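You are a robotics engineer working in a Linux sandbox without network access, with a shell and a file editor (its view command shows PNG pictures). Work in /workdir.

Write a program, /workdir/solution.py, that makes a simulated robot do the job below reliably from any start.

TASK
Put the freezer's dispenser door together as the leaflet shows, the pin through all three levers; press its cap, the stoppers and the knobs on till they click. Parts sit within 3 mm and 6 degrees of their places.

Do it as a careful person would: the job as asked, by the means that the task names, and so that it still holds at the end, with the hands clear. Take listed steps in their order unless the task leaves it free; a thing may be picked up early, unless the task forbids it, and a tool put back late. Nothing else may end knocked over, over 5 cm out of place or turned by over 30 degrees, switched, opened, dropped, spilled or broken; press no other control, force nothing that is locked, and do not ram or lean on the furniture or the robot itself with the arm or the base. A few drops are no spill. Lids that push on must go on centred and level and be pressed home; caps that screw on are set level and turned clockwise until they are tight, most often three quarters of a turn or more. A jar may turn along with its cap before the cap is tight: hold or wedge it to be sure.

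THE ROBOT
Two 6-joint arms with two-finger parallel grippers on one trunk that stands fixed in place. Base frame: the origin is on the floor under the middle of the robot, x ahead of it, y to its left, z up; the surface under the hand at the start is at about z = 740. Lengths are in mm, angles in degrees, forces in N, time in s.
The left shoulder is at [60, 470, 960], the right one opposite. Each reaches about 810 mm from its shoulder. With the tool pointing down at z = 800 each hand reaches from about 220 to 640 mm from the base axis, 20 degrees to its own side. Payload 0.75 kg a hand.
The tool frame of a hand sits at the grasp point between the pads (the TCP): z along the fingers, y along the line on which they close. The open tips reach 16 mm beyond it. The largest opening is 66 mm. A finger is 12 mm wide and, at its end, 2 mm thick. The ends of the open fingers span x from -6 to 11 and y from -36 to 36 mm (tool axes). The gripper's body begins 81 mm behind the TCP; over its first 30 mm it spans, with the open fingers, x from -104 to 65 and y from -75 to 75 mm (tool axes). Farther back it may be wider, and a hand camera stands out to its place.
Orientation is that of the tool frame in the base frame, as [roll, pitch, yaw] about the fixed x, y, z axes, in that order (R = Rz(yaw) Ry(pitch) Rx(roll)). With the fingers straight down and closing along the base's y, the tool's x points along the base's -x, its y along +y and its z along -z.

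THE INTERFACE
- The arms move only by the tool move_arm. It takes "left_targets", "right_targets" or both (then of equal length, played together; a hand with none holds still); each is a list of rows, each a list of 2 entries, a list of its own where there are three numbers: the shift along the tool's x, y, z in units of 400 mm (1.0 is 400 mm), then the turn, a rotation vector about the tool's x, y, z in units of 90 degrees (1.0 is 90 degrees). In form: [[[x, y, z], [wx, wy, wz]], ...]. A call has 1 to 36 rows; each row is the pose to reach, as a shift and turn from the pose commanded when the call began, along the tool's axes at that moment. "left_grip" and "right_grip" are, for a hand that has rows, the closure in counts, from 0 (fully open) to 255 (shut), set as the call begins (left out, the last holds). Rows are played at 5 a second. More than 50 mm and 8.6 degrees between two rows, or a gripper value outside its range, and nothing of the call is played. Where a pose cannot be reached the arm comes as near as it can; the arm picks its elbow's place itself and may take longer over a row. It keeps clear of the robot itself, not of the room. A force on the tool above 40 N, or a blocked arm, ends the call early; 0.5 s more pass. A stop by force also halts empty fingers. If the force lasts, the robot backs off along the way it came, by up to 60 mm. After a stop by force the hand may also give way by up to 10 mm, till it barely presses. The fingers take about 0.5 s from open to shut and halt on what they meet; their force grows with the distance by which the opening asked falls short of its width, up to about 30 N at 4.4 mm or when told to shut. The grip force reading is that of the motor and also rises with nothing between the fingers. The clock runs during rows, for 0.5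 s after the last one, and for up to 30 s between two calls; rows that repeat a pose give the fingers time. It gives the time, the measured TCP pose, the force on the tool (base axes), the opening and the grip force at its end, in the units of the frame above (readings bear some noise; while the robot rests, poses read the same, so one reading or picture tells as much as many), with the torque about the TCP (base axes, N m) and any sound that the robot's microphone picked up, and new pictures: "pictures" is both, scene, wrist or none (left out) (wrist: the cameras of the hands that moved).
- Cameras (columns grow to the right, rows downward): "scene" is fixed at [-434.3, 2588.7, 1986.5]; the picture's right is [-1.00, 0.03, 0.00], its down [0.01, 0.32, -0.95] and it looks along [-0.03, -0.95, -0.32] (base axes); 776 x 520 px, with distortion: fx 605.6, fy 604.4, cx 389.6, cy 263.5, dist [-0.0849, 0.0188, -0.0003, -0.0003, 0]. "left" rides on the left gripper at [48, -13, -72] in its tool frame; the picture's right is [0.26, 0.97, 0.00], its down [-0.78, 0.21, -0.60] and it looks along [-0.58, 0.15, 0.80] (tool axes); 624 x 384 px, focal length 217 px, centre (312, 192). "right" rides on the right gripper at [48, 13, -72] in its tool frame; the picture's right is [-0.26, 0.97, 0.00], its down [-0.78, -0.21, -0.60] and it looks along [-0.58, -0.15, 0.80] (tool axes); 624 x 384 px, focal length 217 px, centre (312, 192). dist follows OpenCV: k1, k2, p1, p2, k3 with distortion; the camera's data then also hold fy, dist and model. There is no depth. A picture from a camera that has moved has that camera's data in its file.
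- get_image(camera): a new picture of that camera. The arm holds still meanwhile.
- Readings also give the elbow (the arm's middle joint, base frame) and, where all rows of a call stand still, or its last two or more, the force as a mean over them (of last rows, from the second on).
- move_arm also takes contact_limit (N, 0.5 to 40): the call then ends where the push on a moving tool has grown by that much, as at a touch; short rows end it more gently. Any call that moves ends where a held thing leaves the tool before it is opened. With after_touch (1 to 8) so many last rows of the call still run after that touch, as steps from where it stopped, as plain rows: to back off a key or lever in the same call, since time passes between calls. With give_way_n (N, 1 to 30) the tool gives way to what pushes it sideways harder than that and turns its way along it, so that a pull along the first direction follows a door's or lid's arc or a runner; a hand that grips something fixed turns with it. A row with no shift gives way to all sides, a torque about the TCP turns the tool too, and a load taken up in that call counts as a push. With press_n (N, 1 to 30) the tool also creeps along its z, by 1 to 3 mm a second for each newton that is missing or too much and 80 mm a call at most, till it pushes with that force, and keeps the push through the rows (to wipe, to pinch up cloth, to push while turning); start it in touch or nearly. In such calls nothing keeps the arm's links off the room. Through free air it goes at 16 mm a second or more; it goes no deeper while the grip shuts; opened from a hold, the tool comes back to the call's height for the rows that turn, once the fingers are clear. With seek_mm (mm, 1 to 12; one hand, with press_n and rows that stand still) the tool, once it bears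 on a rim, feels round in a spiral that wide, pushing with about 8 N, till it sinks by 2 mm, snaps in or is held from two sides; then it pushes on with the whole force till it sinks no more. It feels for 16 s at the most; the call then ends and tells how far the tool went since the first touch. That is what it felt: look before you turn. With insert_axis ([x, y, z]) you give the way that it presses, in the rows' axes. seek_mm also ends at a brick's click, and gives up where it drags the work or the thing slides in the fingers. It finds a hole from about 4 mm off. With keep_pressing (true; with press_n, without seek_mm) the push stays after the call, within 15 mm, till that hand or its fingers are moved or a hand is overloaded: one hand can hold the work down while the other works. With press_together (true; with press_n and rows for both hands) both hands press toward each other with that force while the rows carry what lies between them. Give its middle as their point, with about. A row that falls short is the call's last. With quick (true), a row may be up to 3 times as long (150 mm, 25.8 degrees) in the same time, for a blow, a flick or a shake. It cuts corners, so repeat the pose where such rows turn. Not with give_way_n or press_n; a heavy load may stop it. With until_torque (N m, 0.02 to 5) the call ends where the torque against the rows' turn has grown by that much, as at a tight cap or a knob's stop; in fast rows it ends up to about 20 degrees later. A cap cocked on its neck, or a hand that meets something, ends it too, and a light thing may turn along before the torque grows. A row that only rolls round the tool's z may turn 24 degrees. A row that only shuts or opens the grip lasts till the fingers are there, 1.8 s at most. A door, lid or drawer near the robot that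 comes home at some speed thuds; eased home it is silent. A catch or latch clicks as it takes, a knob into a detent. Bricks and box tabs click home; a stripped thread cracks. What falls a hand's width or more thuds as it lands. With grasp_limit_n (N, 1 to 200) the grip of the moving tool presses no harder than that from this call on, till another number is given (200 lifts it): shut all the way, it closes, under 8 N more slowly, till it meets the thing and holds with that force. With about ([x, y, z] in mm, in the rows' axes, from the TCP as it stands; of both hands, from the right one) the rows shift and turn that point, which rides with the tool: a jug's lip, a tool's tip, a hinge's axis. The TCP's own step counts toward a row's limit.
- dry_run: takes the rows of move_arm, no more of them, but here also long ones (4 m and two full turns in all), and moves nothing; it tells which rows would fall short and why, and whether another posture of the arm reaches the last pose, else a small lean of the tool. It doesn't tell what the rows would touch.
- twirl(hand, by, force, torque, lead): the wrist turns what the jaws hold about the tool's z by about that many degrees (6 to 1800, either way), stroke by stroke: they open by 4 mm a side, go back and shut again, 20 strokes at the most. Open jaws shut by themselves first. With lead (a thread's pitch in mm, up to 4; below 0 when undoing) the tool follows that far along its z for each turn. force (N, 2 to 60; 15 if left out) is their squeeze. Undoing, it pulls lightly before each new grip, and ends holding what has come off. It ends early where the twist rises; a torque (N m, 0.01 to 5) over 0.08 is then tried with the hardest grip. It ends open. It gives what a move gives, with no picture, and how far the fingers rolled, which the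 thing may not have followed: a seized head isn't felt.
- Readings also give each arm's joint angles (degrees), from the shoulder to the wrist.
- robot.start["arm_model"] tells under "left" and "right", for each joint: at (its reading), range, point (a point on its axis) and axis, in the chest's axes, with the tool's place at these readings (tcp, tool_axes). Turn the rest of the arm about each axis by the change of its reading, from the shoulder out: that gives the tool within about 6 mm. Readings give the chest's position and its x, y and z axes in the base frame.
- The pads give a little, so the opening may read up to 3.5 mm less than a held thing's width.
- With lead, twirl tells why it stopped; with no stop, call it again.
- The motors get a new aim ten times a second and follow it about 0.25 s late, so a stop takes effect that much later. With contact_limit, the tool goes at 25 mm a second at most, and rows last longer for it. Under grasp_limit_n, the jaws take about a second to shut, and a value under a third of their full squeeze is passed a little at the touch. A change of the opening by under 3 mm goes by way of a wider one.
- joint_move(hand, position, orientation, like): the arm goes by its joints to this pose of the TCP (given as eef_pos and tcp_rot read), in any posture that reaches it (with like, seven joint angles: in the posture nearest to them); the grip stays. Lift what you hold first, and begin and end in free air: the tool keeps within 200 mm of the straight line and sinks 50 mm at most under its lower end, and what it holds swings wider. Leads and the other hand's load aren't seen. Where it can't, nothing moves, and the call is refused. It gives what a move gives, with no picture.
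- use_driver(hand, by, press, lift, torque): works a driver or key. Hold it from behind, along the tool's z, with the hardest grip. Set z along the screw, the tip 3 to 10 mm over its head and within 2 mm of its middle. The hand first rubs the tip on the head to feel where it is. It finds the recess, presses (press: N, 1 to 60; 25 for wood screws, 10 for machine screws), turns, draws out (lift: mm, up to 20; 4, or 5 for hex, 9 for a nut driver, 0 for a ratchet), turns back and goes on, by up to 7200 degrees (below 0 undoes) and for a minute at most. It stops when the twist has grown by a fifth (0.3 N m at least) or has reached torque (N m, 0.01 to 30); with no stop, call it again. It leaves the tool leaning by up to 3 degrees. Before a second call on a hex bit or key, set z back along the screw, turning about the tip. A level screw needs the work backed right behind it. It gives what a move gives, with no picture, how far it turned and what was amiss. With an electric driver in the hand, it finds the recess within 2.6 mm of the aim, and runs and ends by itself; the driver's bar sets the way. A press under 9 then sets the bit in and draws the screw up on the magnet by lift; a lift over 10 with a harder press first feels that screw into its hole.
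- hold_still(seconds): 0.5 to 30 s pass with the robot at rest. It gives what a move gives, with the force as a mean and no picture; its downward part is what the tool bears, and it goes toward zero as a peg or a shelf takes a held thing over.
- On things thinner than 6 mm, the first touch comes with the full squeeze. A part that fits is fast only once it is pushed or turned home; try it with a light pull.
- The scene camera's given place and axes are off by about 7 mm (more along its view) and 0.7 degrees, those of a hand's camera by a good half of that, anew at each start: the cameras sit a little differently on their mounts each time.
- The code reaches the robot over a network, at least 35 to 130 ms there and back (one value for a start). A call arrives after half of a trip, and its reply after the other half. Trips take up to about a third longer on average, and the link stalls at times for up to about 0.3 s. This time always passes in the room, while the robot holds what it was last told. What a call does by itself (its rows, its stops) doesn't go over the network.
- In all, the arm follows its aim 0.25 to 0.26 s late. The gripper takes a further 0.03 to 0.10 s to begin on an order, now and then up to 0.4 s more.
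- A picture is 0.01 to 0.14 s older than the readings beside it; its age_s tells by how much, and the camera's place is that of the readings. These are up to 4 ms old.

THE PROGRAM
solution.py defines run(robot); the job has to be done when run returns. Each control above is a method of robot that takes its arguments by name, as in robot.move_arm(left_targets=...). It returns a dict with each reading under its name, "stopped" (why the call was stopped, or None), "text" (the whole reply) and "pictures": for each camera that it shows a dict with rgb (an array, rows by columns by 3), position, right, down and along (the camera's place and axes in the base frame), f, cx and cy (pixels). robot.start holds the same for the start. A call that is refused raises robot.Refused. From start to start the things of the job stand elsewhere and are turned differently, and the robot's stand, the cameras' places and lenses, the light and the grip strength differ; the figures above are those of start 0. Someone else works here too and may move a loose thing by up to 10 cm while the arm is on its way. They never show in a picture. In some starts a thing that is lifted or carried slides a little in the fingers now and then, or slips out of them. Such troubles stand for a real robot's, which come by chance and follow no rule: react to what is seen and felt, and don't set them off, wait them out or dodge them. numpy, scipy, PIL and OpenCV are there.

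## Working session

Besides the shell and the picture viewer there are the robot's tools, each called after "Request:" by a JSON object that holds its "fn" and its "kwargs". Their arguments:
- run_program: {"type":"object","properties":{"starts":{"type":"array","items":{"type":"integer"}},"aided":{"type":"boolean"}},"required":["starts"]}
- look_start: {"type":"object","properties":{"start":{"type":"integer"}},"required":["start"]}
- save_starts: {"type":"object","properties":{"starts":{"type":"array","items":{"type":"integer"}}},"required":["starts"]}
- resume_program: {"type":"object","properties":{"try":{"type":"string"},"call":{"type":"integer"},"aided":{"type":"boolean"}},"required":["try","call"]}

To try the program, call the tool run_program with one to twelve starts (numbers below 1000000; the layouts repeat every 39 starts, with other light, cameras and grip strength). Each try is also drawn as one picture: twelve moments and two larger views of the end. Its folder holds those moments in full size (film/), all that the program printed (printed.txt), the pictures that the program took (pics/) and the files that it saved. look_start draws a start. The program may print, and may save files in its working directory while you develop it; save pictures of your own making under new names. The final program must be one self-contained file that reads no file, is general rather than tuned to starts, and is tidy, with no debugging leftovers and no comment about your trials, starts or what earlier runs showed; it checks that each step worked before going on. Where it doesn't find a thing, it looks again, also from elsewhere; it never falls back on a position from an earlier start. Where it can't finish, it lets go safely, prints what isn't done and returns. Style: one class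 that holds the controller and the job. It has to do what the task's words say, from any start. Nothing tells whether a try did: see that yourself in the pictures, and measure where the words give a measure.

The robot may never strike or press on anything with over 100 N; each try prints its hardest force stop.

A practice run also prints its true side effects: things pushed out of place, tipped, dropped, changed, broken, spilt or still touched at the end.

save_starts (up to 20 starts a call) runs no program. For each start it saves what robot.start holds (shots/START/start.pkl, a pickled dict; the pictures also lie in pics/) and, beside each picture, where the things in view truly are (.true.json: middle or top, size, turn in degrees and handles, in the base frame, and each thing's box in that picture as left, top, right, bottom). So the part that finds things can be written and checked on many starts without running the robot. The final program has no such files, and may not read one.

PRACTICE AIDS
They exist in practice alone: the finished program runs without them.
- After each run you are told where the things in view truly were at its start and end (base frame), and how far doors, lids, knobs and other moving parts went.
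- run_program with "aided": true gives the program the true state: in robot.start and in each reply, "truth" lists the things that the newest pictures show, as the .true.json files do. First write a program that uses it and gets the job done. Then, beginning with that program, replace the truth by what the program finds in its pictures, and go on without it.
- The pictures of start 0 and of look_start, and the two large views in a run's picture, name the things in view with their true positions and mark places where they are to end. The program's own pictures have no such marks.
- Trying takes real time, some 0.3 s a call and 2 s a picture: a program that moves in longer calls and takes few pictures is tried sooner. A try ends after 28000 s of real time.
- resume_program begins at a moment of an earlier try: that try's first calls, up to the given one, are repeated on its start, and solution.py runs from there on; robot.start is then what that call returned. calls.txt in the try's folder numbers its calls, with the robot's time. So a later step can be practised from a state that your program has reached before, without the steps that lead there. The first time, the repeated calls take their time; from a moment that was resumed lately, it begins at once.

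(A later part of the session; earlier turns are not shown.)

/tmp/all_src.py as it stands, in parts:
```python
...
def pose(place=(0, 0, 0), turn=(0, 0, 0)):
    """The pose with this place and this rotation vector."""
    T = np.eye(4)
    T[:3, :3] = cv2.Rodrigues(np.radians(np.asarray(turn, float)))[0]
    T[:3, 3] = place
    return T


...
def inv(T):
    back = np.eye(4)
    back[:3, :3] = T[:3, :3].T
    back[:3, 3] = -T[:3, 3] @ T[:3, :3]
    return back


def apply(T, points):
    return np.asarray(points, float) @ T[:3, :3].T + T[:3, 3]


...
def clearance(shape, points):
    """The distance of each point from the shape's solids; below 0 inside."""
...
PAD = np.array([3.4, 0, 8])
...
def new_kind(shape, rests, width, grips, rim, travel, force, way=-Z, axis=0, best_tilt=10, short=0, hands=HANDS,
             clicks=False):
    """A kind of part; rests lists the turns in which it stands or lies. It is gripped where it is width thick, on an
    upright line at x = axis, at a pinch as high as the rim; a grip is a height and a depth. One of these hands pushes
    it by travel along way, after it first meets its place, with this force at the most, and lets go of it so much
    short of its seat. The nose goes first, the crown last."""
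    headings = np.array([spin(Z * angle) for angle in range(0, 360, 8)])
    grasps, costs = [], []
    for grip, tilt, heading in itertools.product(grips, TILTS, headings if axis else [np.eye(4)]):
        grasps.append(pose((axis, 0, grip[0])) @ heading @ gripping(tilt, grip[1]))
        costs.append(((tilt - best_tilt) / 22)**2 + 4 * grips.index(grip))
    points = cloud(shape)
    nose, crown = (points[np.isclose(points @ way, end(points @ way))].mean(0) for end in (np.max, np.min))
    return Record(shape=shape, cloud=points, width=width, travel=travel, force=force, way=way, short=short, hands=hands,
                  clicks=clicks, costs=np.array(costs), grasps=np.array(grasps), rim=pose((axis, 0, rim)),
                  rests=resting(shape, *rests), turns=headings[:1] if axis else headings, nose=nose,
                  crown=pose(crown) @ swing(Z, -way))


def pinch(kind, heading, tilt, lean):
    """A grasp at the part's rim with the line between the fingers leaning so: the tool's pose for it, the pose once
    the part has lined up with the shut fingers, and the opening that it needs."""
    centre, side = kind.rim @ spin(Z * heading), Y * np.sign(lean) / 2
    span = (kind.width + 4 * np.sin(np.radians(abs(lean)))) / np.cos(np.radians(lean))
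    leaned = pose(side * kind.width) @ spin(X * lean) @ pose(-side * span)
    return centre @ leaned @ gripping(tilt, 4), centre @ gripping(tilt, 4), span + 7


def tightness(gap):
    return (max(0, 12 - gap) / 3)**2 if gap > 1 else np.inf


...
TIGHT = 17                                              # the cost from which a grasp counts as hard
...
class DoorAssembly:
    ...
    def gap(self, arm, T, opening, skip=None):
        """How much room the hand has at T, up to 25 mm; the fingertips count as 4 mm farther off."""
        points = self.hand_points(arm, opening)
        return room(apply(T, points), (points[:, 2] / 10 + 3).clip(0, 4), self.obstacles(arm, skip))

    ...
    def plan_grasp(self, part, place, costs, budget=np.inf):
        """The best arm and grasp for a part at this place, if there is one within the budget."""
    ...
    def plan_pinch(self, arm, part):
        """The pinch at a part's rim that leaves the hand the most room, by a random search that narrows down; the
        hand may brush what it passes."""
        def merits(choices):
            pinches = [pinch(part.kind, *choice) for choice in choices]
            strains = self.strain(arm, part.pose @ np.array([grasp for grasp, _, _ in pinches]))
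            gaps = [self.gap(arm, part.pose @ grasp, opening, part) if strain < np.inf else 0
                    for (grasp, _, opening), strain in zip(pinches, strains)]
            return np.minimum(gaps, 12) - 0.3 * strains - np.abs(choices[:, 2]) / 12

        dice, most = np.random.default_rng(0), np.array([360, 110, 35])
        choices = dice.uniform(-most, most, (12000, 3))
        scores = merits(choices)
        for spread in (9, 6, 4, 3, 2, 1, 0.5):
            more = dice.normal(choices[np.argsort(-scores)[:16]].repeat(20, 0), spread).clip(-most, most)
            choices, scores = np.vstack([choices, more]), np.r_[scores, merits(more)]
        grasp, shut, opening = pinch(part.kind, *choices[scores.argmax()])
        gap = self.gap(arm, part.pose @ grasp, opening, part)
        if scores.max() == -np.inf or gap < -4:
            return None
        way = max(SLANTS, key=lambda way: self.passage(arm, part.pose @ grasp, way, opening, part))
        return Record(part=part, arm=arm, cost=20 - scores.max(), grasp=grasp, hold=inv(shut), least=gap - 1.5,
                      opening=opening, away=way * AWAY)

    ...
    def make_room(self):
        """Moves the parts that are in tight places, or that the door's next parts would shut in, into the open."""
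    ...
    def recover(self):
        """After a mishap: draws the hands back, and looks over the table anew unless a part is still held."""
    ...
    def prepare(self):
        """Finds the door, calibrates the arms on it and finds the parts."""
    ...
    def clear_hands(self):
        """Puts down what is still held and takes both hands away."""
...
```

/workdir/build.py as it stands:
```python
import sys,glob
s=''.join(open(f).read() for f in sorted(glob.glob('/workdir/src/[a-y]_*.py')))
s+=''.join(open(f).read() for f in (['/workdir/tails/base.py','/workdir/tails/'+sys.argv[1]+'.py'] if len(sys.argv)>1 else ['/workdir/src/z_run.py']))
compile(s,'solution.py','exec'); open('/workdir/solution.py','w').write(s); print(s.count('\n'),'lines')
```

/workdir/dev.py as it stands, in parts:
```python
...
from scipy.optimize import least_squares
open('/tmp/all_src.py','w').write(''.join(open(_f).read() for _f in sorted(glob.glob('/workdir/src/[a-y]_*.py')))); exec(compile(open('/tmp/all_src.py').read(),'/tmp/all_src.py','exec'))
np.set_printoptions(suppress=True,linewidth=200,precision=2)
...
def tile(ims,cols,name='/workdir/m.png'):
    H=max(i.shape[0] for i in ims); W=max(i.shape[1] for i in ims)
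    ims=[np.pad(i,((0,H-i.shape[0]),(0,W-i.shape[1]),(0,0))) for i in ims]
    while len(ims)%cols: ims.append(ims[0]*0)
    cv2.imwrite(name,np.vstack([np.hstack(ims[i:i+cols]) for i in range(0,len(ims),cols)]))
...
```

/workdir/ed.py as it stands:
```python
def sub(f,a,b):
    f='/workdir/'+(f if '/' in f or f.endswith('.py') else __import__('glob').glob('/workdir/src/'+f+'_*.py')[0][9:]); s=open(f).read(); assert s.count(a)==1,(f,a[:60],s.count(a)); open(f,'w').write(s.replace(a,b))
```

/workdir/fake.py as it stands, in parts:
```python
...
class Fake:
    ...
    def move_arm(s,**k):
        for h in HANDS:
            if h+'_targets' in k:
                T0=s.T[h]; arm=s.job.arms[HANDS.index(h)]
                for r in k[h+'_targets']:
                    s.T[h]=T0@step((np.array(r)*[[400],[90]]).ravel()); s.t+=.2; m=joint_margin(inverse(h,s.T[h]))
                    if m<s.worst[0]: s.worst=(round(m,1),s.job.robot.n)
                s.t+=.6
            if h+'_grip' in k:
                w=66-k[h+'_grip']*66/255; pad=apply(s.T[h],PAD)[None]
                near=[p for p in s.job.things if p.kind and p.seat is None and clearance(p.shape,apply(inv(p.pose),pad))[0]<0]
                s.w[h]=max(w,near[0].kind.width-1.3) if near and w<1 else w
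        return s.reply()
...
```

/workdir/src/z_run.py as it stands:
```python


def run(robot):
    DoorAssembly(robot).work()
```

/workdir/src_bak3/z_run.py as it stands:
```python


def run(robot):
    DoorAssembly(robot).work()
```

```bash
cd /workdir && cat > /tmp/e3.py <<'E'
from ed import sub
s=open('src/c_parts.py').read()
a=s.index('def pinch('); b=s.index('def tightness')
s=s[:a]+'''def pinches(kind, choices):
    """The tool poses and openings for pinching a part at its rim; a choice is a heading, a lean of the line between the
    fingers and a tilt. The higher finger reaches 4 mm past the rim."""
    heading, lean, _ = np.radians(choices.T)
    side, span = np.sign(lean) / 2, (kind.width + 4 * np.abs(np.sin(lean))) / np.cos(lean)
    turns = Rotation.from_euler("ZXY", choices * (1, 1, -1) + (0, 0, 180), degrees=True)
    touch = kind.rim + np.column_stack([-np.sin(heading), np.cos(heading), 0 * side]) * (side * kind.width)[:, None]
    poses = np.tile(np.eye(4), (len(choices), 1, 1))
    poses[:, :3, :3], poses[:, :3, 3] = turns.as_matrix(), touch - turns.apply(PAD + 4 * Z + np.outer(side * span, Y))
    return poses, span + 7


'''+s[b:]
open('src/c_parts.py','w').write(s)
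sub('c','rim=pose((axis, 0, rim)),','rim=(axis, 0, rim),')
sub('g','''            pinches = [pinch(part.kind, *choice) for choice in choices]
            strains = self.strain(arm, part.pose @ np.array([grasp for grasp, _, _ in pinches]))
            gaps = [self.gap(arm, part.pose @ grasp, opening, part) if strain < np.inf else 0
                    for (grasp, _, opening), strain in zip(pinches, strains)]
            return np.minimum(gaps, 12) - 0.3 * strains - np.abs(choices[:, 2]) / 12

        dice, most = np.random.default_rng(0), np.array([360, 110, 35])
        choices = dice.uniform(-most, most, (12000, 3))
''','''            grasps, openings = pinches(part.kind, choices)
            strains = self.strain(arm, part.pose @ grasps)
            gaps = [self.gap(arm, part.pose @ grasp, opening, part) if strain < np.inf else 0
                    for grasp, opening, strain in zip(grasps, openings, strains)]
            return np.minimum(gaps, 12) - 0.3 * strains - np.abs(choices[:, 1]) / 12

        dice, most = np.random.default_rng(0), np.array([360, 35, 110])
        choices = dice.uniform(-most, most, (16000, 3))
''')
sub('g','''        grasp, shut, opening = pinch(part.kind, *choices[scores.argmax()])
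''','''        (grasp, shut), (opening, _) = pinches(part.kind, choices[scores.argmax()] * [(1, 1, 1), (1, 0, 1)])
''')
sub('dev.py',"open('/tmp/all_src.py','w').write(''.join(open(_f).read() for _f in sorted(glob.glob('/workdir/src/[a-y]_*.py')))); exec(compile(open('/tmp/all_src.py').read(),'/tmp/all_src.py','exec'))",
"_s=''.join(open(_f).read() for _f in sorted(glob.glob('/workdir/src/[a-y]_*.py'))); open('/tmp/all_src.py','w').write(_s); exec(compile(_s,'/tmp/all_src.py','exec'))")
sub('fake.py',"clearance(p.shape,apply(inv(p.pose),pad))[0]<0]","clearance(p.shape,apply(inv(p.pose),pad))[0]<7]")
E
python /tmp/e3.py; export OMP_NUM_THREADS=1; time (timeout 550 python fake.py start15 start19 start5 > /tmp/h0.txt 2>&1 & timeout 550 python fake.py start26 start28 t32 t25 > /tmp/h1.txt 2>&1; wait); cat /tmp/h0.txt /tmp/h1.txt
```

```text
start15 vpR22(-0.88)>L0 vL0 vL2 sL10 sR3 lL0 lL0 lL10>R0 pR5 cL3 kR4 kR3 kR1 margin 0.8 9 79s
start19 vsL10>pR20(1.98)>R0 vL9 vL9>R0 sL4 sR2 lL1 lL4 lL9>R0 pR4 cL3 kR2 kR2 kR0 margin 1.1 22 79s
start5 vsL15>L0 vL0 vL3 sL2 sR8 lL0 lL0 lR1 pR5 cL3 kR4 kR2 kL1 margin 1.1 5 63s
start26 vcR11>rL17(4.96)>pR22(0.92)>L1 vR0 vR3 sL3 sR2 lL0 lL2 lL9>R0 pR4 cL3 kR1 kR0 kR0 margin 1.2 47 107s
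start28 vrR24(-1.2)>L0 vL0 vL1 sR11>L2 sR8 lL0 lL0 lL10>R1 pR5 cL3 kL1 kR2 kR1 margin 1.1 7 70s
t32 vR0 vR2 vL9>R0 sR2 sL19>R2 lL1 lL8 lL9>R0 pR4 cR13>L3 kR0 kR17(3.27) - margin 2.3 392 72s
t25 vL1 vR0 vL9>R0 sR6 sR12 lL0 lL3 lL9>R0 pR4 cL3 kR0 kR1 kR4 margin 1.6 118 75s
real	5m23.969s
user	8m33.924s
sys	0m0.678s
```

```bash
cd /workdir && cat > /tmp/e4.py <<'E'
from ed import sub
sub('g','''        now = self.plan_grasp(part, part.pose, costs, TIGHT)
''','''        now = self.plan_grasp(part, part.pose, costs, TIGHT - 6)
''')
sub('e','TIGHT = 17 ','TIGHT = 18 ')
E
python /tmp/e4.py; cat > tails/room.py <<'E'
def main(j):
    j.prepare()
    for k in range(3):
        try:
            if k: j.recover()
            j.make_room(); break
        except j.mishaps as m: print(m)
    j.clear_hands()
    for l in j.notes:
        if any(w in l for w in ('PLAN','GRIP','RELAY')): print(l[:170])
E
python build.py room
```

```text
1942 lines
```

Request:
{"fn": "run_program", "kwargs": {"starts": [54,58,65,67,44,89], "aided": true}}

```text
start 54: the program ran to its end; ended at 377 s after 167 calls; force stops 1, the hardest at 44 N; side effects: none; picture: runs/023_start54/film.png
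truly, at the start (base frame, mm): draw valve middle [742.0, 285.0, 784.0], turned -6.0 degrees; draw lever middle [471.0, 401.0, 785.0], turned 69.0 degrees; twist valve middle [625.0, 326.0, 784.0], turned -9.0 degrees; draw lever middle [692.0, 235.0, 785.0], turned 90.0 degrees; draw valve middle [351.0, 259.0, 784.0], turned -85.0 degrees; draw lever middle [567.0, 447.0, 785.0], turned -70.0 degrees; pivot pin middle [395.0, -176.0, 762.0], turned 0.0 degrees; lever knob middle [716.0, -325.0, 761.0], turned 163.0 degrees; lever knob middle [487.0, -275.0, 761.0], turned -17.0 degrees; prime stopper middle [474.0, -128.0, 764.0], turned -57.0 degrees; pin cap middle [565.0, 369.0, 752.0], turned 50.0 degrees; dispenser door middle [519.0, 50.0, 809.0], turned -90.0 degrees
truly, at the end (base frame, mm): draw valve middle [742.0, 285.0, 784.0], turned -6.0 degrees; draw lever middle [471.0, 401.0, 785.0], turned 69.0 degrees; twist valve middle [625.0, 326.0, 784.0], turned -9.0 degrees; draw lever middle [692.0, 235.0, 785.0], turned 90.0 degrees; draw valve middle [351.0, 259.0, 784.0], turned -85.0 degrees; draw lever middle [567.0, 447.0, 785.0], turned -70.0 degrees; pivot pin middle [395.0, -176.0, 762.0], turned 0.0 degrees; lever knob middle [716.0, -325.0, 761.0], turned 163.0 degrees; lever knob middle [614.0, -13.0, 761.0], turned -13.0 degrees; lever knob middle [487.0, -275.0, 761.0], turned -17.0 degrees; prime stopper middle [494.0, -363.0, 764.0], turned -107.0 degrees; prime stopper middle [474.0, -128.0, 764.0], turned -57.0 degrees; pin cap middle [565.0, 369.0, 752.0], turned 50.0 degrees
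the fingers missed the part
the arm was held up
the fingers missed the part
[53] PLAN pink right 22.22 [610.4 -10.8] tilt 51.63 lean 1.04 head 64.42 gap -0.74 [ -2.4 -22.4  39. ]
[70] GRIP 31.9 [ 11.3   8.9 -11.   -0.8   1.4   1.1] [-1.1, -8.5, 20.2] [ 30.3  68.   41.8  54.2  38.9 106.3]
[105] PLAN pink right 22.81 [610.2 -11. ] tilt 54.76 lean -4.35 head 77.94 gap -0.96 [ -3.3 -31.6  31.8]
[150] PLAN pink right 24.2 [610.1 -11. ] tilt 49.52 lean 1.37 head 56.5 gap -0.84 [ -3.3 -31.6  31.8]
[165] GRIP 32.2 [  9.1   7.1 -10.6  -0.3   0.5  -0.5] [-2.9, -14.0, 12.3] [ 30.7  68.6  39.2  48.   40.9 110.4]
calls 167 pics 55 cpu 136

start 58: the program ran to its end; ended at 223 s after 102 calls; force stops 0; side effects: none; picture: runs/023_start58/film.png
truly, at the start (base frame, mm): draw valve middle [453.0, 298.0, 784.0], turned -144.0 degrees; draw lever middle [606.0, 234.0, 785.0], turned -69.0 degrees; twist valve middle [630.0, 91.0, 784.0], turned -25.0 degrees; draw lever middle [522.0, 256.0, 785.0], turned 4.0 degrees; draw valve middle [369.0, 46.0, 784.0], turned 160.0 degrees; draw lever middle [662.0, 19.0, 785.0], turned -138.0 degrees; pivot pin middle [395.0, -326.0, 762.0], turned 0.0 degrees; lever knob middle [678.0, -171.0, 761.0], turned 45.0 degrees; lever knob middle [651.0, -56.0, 761.0], turned -42.0 degrees; lever knob middle [570.0, -463.0, 761.0], turned 112.0 degrees; prime stopper middle [355.0, -107.0, 764.0], turned 150.0 degrees; prime stopper middle [605.0, -267.0, 764.0], turned -27.0 degrees; pin cap middle [376.0, 103.0, 752.0], turned 70.0 degrees; dispenser door middle [519.0, -100.0, 809.0], turned -90.0 degrees
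truly, at the end (base frame, mm): draw valve middle [453.0, 298.0, 784.0], turned -144.0 degrees; draw lever middle [606.0, 234.0, 785.0], turned -69.0 degrees; twist valve middle [630.0, 91.0, 784.0], turned -25.0 degrees; draw lever middle [522.0, 256.0, 785.0], turned 4.0 degrees; draw valve middle [369.0, 46.0, 784.0], turned 160.0 degrees; draw lever middle [412.0, 391.0, 785.0], turned 50.0 degrees; pivot pin middle [395.0, -326.0, 762.0], turned 0.0 degrees; lever knob middle [678.0, -171.0, 761.0], turned 45.0 degrees; lever knob middle [338.0, 177.0, 761.0], turned -32.0 degrees; lever knob middle [570.0, -463.0, 761.0], turned 112.0 degrees; prime stopper middle [355.0, -107.0, 764.0], turned 150.0 degrees; pin cap middle [376.0, 103.0, 752.0], turned 70.0 degrees; dispenser door middle [519.0, -100.0, 809.0], turned -90.0 degrees
[53] PLAN steel left 9.52 [654.1  34.1] tilt 48.39 lean 6.22 head -81.16 gap 12.01 [-11.4   2.4  43.5]
[60] GRIP 11.1 [ 0.7 -1.7  0.5  0.3  0.1  0.1] [-3.5, 3.9, 2.5] [-41.7  66.7  38.5  29.   29.5 138.2]
[62] RELAY [423.3 383.8 739.6] up 1.0
[77] PLAN pink right 19.18 [655.1 -52.5] tilt 42.84 lean 14.05 head 35.87 gap 3.4 [10.6 -4.7 43.5]
[90] GRIP 23.8 [-1.   1.  -0.6  0.1  0.   0. ] [7.0, 6.7, 0.2] [31.2 70.  34.4 21.1 37.9 -9. ]
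[92] RELAY [340. 176. 740.] up 1.0
calls 102 pics 30 cpu 54

start 65: the program ran to its end; ended at 497 s after 203 calls; force stops 0; side effects: none; picture: runs/023_start65/film.png
truly, at the start (base frame, mm): draw valve middle [425.0, 133.0, 784.0], turned 135.0 degrees; draw lever middle [377.0, 214.0, 785.0], turned -110.0 degrees; twist valve middle [414.0, 55.0, 784.0], turned -159.0 degrees; draw lever middle [402.0, 400.0, 785.0], turned -106.0 degrees; draw valve middle [680.0, 276.0, 784.0], turned -166.0 degrees; draw lever middle [597.0, 230.0, 785.0], turned 99.0 degrees; pivot pin middle [395.0, -276.0, 762.0], turned 0.0 degrees; lever knob middle [631.0, -113.0, 761.0], turned 125.0 degrees; lever knob middle [651.0, -50.0, 761.0], turned 55.0 degrees; lever knob middle [612.0, -398.0, 761.0], turned 18.0 degrees; prime stopper middle [349.0, -124.0, 764.0], turned 151.0 degrees; prime stopper middle [603.0, 21.0, 764.0], turned -101.0 degrees; pin cap middle [482.0, 192.0, 752.0], turned 92.0 degrees; dispenser door middle [519.0, -50.0, 809.0], turned -90.0 degrees
truly, at the end (base frame, mm): draw valve middle [425.0, 133.0, 784.0], turned 135.0 degrees; draw lever middle [377.0, 214.0, 785.0], turned -110.0 degrees; twist valve middle [414.0, 55.0, 784.0], turned -159.0 degrees; draw lever middle [402.0, 400.0, 785.0], turned -106.0 degrees; draw valve middle [680.0, 276.0, 784.0], turned -166.0 degrees; draw lever middle [597.0, 230.0, 785.0], turned 99.0 degrees; pivot pin middle [395.0, -276.0, 762.0], turned 0.0 degrees; lever knob middle [515.0, -622.0, 761.0], turned 137.0 degrees; lever knob middle [651.0, -50.0, 761.0], turned 55.0 degrees; lever knob middle [612.0, -398.0, 761.0], turned 18.0 degrees; prime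 stopper middle [349.0, -124.0, 764.0], turned 151.0 degrees; prime stopper middle [603.0, 21.0, 764.0], turned -101.0 degrees; pin cap middle [482.0, 192.0, 752.0], turned 92.0 degrees
the fingers missed the part
the fingers missed the part
the fingers missed the part
[53] PLAN cream right 11.01 [ 627.7 -107.2] tilt 29.22 lean 28.85 head -8.69 gap 12.09 [ 26.1 -29.   22.5]
[60] GRIP 25.3 [ 1.1  2.  -2.2 -0.3 -0.  -0.1] [8.3, 4.5, -0.4] [26.7 64.5 41.  20.9 51.6 56.6]
[62] RELAY [ 532. -616.  740.] up 1.0
[72] PLAN red left 15.82 [597.7  26.8] tilt 55.43 lean 0.89 head -85.03 gap 5.81 [-3.3 31.6 31.8]
[76] PLAN red left 17.04 [598.2  24.2] tilt 55.18 lean 1.62 head -84.91 gap 4.64 [-3.3 31.6 31.8]
[90] GRIP 25.2 [-23.2   5.3 -12.2  -1.1  -1.3   1.4] [-22.6, 12.5, 10.1] [-29.3  68.   39.1 -59.2  47.   89.9]
[125] PLAN red left 17.63 [597.6  26.7] tilt 55.01 lean 1.17 head -85.22 gap 5.82 [-2.4 22.4 39. ]
[129] PLAN red left 17.89 [598.6  24. ] tilt 49.22 lean 2.42 head -109.37 gap 3.88 [ 3.6 11.1 43.5]
[143] GRIP 25.6 [ 17.5  -4.9 -10.7   1.3   1.2   1.2] [-11.4, 7.0, 9.0] [ -30.2   67.9   37.8  -49.6   46.7 -104. ]
[177] PLAN red left 17.64 [597.3  26.8] tilt 56.09 lean 0.71 head -84.99 gap 5.77 [-3.3 31.6 31.8]
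[181] PLAN red left 19.52 [599.1  22.2] tilt 56.44 lean 2.15 head -84.81 gap 4.02 [-3.3 31.6 31.8]
[183] PLAN red left 21.16 [599.8  19.5] tilt 50.96 lean 5.34 head -86.2 gap 2.6 [-3.3 31.6 31.8]
[201] GRIP 25.3 [-19.1   5.3 -10.5  -1.   -1.2   1.2] [-21.9, 11.8, 10.1] [-30.8  67.9  37.7 -52.1  45.6  87. ]
calls 203 pics 62 cpu 166

start 67: the program ran to its end; ended at 425 s after 175 calls; force stops 0; side effects: none; picture: runs/023_start67/film.png
truly, at the start (base frame, mm): draw valve middle [613.0, 340.0, 784.0], turned -166.0 degrees; draw lever middle [710.0, 467.0, 785.0], turned 101.0 degrees; twist valve middle [404.0, 166.0, 784.0], turned 92.0 degrees; draw lever middle [381.0, 9.0, 785.0], turned -110.0 degrees; draw valve middle [385.0, 462.0, 784.0], turned -142.0 degrees; draw lever middle [507.0, 298.0, 785.0], turned -163.0 degrees; pivot pin middle [395.0, -176.0, 762.0], turned 0.0 degrees; lever knob middle [333.0, -142.0, 761.0], turned 105.0 degrees; lever knob middle [602.0, -156.0, 761.0], turned 163.0 degrees; lever knob middle [488.0, -298.0, 761.0], turned -170.0 degrees; prime stopper middle [638.0, -9.0, 764.0], turned 83.0 degrees; prime stopper middle [785.0, -341.0, 764.0], turned 12.0 degrees; pin cap middle [607.0, 283.0, 752.0], turned -26.0 degrees; dispenser door middle [519.0, 50.0, 809.0], turned -90.0 degrees
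truly, at the end (base frame, mm): draw valve middle [613.0, 340.0, 784.0], turned -166.0 degrees; draw lever middle [710.0, 467.0, 785.0], turned 101.0 degrees; draw lever middle [381.0, 9.0, 785.0], turned -110.0 degrees; draw valve middle [385.0, 462.0, 784.0], turned -142.0 degrees; draw lever middle [507.0, 298.0, 785.0], turned -163.0 degrees; pivot pin middle [395.0, -176.0, 762.0], turned 0.0 degrees; lever knob middle [587.0, -144.0, 752.0], turned -119.0 degrees; lever knob middle [488.0, -298.0, 761.0], turned -170.0 degrees; prime stopper middle [638.0, -11.0, 764.0], turned 83.0 degrees; prime stopper middle [785.0, -341.0, 764.0], turned 12.0 degrees; pin cap middle [607.0, 283.0, 752.0], turned -26.0 degrees
the fingers missed the part
the fingers missed the part
the arm was stopped on its way
[53] PLAN red right 23.66 [640.6 -12.1] tilt 50.43 lean 12.28 head 44.98 gap -1.2 [  3.6 -11.1  43.5]
[57] PLAN red right 25.3 [643.  -10.7] tilt 51.0 lean 13.21 head 41.73 gap -2.75 [  3.6 -11.1  43.5]
[75] GRIP 26.7 [-11.2  -4.5  -4.    0.4  -1.9   0.3] [6.7, 2.7, 5.0] [ 34.7  69.9  37.   32.9  26.  -24.8]
[110] PLAN red right 23.43 [640.3 -14.4] tilt 68.64 lean 0.22 head 62.83 gap -1.72 [-15.9 -27.6  31.8]
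[113] PLAN red right 24.72 [643.  -10.6] tilt 52.93 lean -27.19 head 119.52 gap -0.74 [  7.  -21.4  39. ]
[117] PLAN red right 25.74 [639.2 -11.8] tilt 43.78 lean -13.75 head 129.39 gap -3.06 [-9.4 -6.8 43.5]
[134] GRIP 27.1 [15.4  6.2 -5.8  0.1  2.1  0.8] [13.2, 4.6, 13.4] [  37.5   68.6   36.5    4.9   29.  -166.6]
[169] PLAN red right 23.64 [640.1 -14.1] tilt 66.17 lean -2.26 head 65.46 gap -1.8 [-15.9 -27.6  31.8]
[172] PLAN red right 25.8 [643.  -10.2] tilt 57.41 lean -35.05 head 115.68 gap -1.17 [  7.  -21.4  39. ]
calls 175 pics 58 cpu 200

start 44: the program ran to its end; ended at 174 s after 75 calls; force stops 0; side effects: none; picture: runs/023_start44/film.png
truly, at the start (base frame, mm): draw valve middle [589.0, 229.0, 784.0], turned 62.0 degrees; draw lever middle [427.0, 459.0, 785.0], turned -139.0 degrees; twist valve middle [505.0, 480.0, 784.0], turned 165.0 degrees; draw lever middle [441.0, 251.0, 785.0], turned -100.0 degrees; draw valve middle [654.0, 100.0, 784.0], turned -113.0 degrees; draw lever middle [642.0, 9.0, 785.0], turned 174.0 degrees; pivot pin middle [395.0, -176.0, 762.0], turned 0.0 degrees; lever knob middle [749.0, -306.0, 761.0], turned -26.0 degrees; lever knob middle [622.0, -266.0, 761.0], turned -56.0 degrees; lever knob middle [330.0, -103.0, 761.0], turned 8.0 degrees; prime stopper middle [407.0, -27.0, 764.0], turned -96.0 degrees; prime stopper middle [687.0, -113.0, 764.0], turned 3.0 degrees; pin cap middle [639.0, 250.0, 752.0], turned 21.0 degrees; dispenser door middle [519.0, 50.0, 809.0], turned -90.0 degrees
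truly, at the end (base frame, mm): draw valve middle [589.0, 229.0, 784.0], turned 62.0 degrees; draw lever middle [427.0, 459.0, 785.0], turned -139.0 degrees; twist valve middle [505.0, 480.0, 784.0], turned 165.0 degrees; draw lever middle [441.0, 251.0, 785.0], turned -100.0 degrees; draw valve middle [654.0, 100.0, 784.0], turned -113.0 degrees; draw lever middle [336.0, -189.0, 785.0], turned 174.0 degrees; pivot pin middle [395.0, -176.0, 762.0], turned 0.0 degrees; lever knob middle [749.0, -306.0, 761.0], turned -26.0 degrees; lever knob middle [622.0, -266.0, 761.0], turned -56.0 degrees; lever knob middle [330.0, -103.0, 761.0], turned 8.0 degrees; prime stopper middle [407.0, -27.0, 764.0], turned -96.0 degrees; prime stopper middle [687.0, -113.0, 764.0], turned 3.0 degrees; pin cap middle [639.0, 250.0, 752.0], turned 21.0 degrees
[53] PLAN steel left 10.48 [646.  30.] tilt 44.79 lean 5.67 head -61.37 gap 11.39 [ 0.  0. 45.]
[56] PLAN steel left 10.88 [647.   29.9] tilt 44.67 lean 5.8 head -60.36 gap 11.0 [ 0.  0. 45.]
[63] GRIP 12.5 [-0.9  1.6  2.  -0.2 -0.5 -0.5] [6.8, -4.4, 3.5] [-34.7  70.6  27.5 -20.3  40.2  40.5]
[65] RELAY [ 341.5 -170.1  739.6] up 1.0
calls 75 pics 28 cpu 51

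start 89: the program ran to its end; ended at 446 s after 205 calls; force stops 0; side effects: none; picture: runs/023_start89/film.png
truly, at the start (base frame, mm): draw valve middle [332.0, 19.0, 784.0], turned 0.0 degrees; draw lever middle [497.0, 216.0, 785.0], turned -145.0 degrees; twist valve middle [438.0, 242.0, 784.0], turned -97.0 degrees; draw lever middle [442.0, 323.0, 785.0], turned -35.0 degrees; draw valve middle [292.0, -32.0, 784.0], turned 58.0 degrees; draw lever middle [337.0, -90.0, 785.0], turned 85.0 degrees; pivot pin middle [345.0, -326.0, 762.0], turned 0.0 degrees; lever knob middle [614.0, -355.0, 761.0], turned 68.0 degrees; lever knob middle [429.0, -402.0, 761.0], turned 40.0 degrees; lever knob middle [633.0, -289.0, 761.0], turned -156.0 degrees; prime stopper middle [322.0, -195.0, 764.0], turned -61.0 degrees; prime stopper middle [619.0, -143.0, 764.0], turned 20.0 degrees; dispenser door middle [469.0, -100.0, 809.0], turned -90.0 degrees
truly, at the end (base frame, mm): draw valve middle [332.0, 19.0, 784.0], turned 0.0 degrees; draw lever middle [497.0, 216.0, 785.0], turned -145.0 degrees; twist valve middle [438.0, 242.0, 784.0], turned -97.0 degrees; draw lever middle [442.0, 323.0, 785.0], turned -35.0 degrees; pivot pin middle [345.0, -326.0, 762.0], turned 0.0 degrees; lever knob middle [429.0, -402.0, 761.0], turned 40.0 degrees; lever knob middle [633.0, -289.0, 761.0], turned -156.0 degrees; prime stopper middle [322.0, -195.0, 764.0], turned -61.0 degrees; prime stopper middle [619.0, -143.0, 764.0], turned 20.0 degrees; pin cap middle [509.0, -587.0, 752.0], turned 60.0 degrees; dispenser door middle [469.0, -100.0, 809.0], turned -90.0 degrees
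the fingers missed the part
the fingers missed the part
[53] PLAN green right 21.87 [555.1 -54.3] tilt 24.6 lean -24.06 head 153.18 gap 1.78 [ 15.1 -16.7  39. ]
[68] GRIP 31.0 [ 1.  -2.7 -4.4  0.2  0.1 -0.3] [2.9, 2.7, -1.9] [  33.2   69.6   31.1   24.9   67.3 -147.3]
[136] PLAN green right 22.74 [555.  -54.1] tilt 31.61 lean 12.66 head 77.5 gap -0.52 [10.6 -4.7 43.5]
[149] GRIP 28.1 [-7.7 -1.9 -7.9  0.3 -1.4  0.3] [0.2, -2.3, 18.1] [ 31.   68.3  34.8  33.7  62.9 -50.7]
[184] PLAN green right 21.04 [554.7 -54.4] tilt 33.96 lean 29.19 head 17.8 gap 2.85 [ 15.1 -16.7  39. ]
[192] GRIP 18.8 [-0.4  3.1 -5.3 -0.5 -0.2 -0.4] [5.7, 4.6, -1.6] [29.8 69.4 35.  36.1 64.  38.5]
[194] RELAY [ 508. -592.  740.] up 1.0
calls 205 pics 73 cpu 155
```

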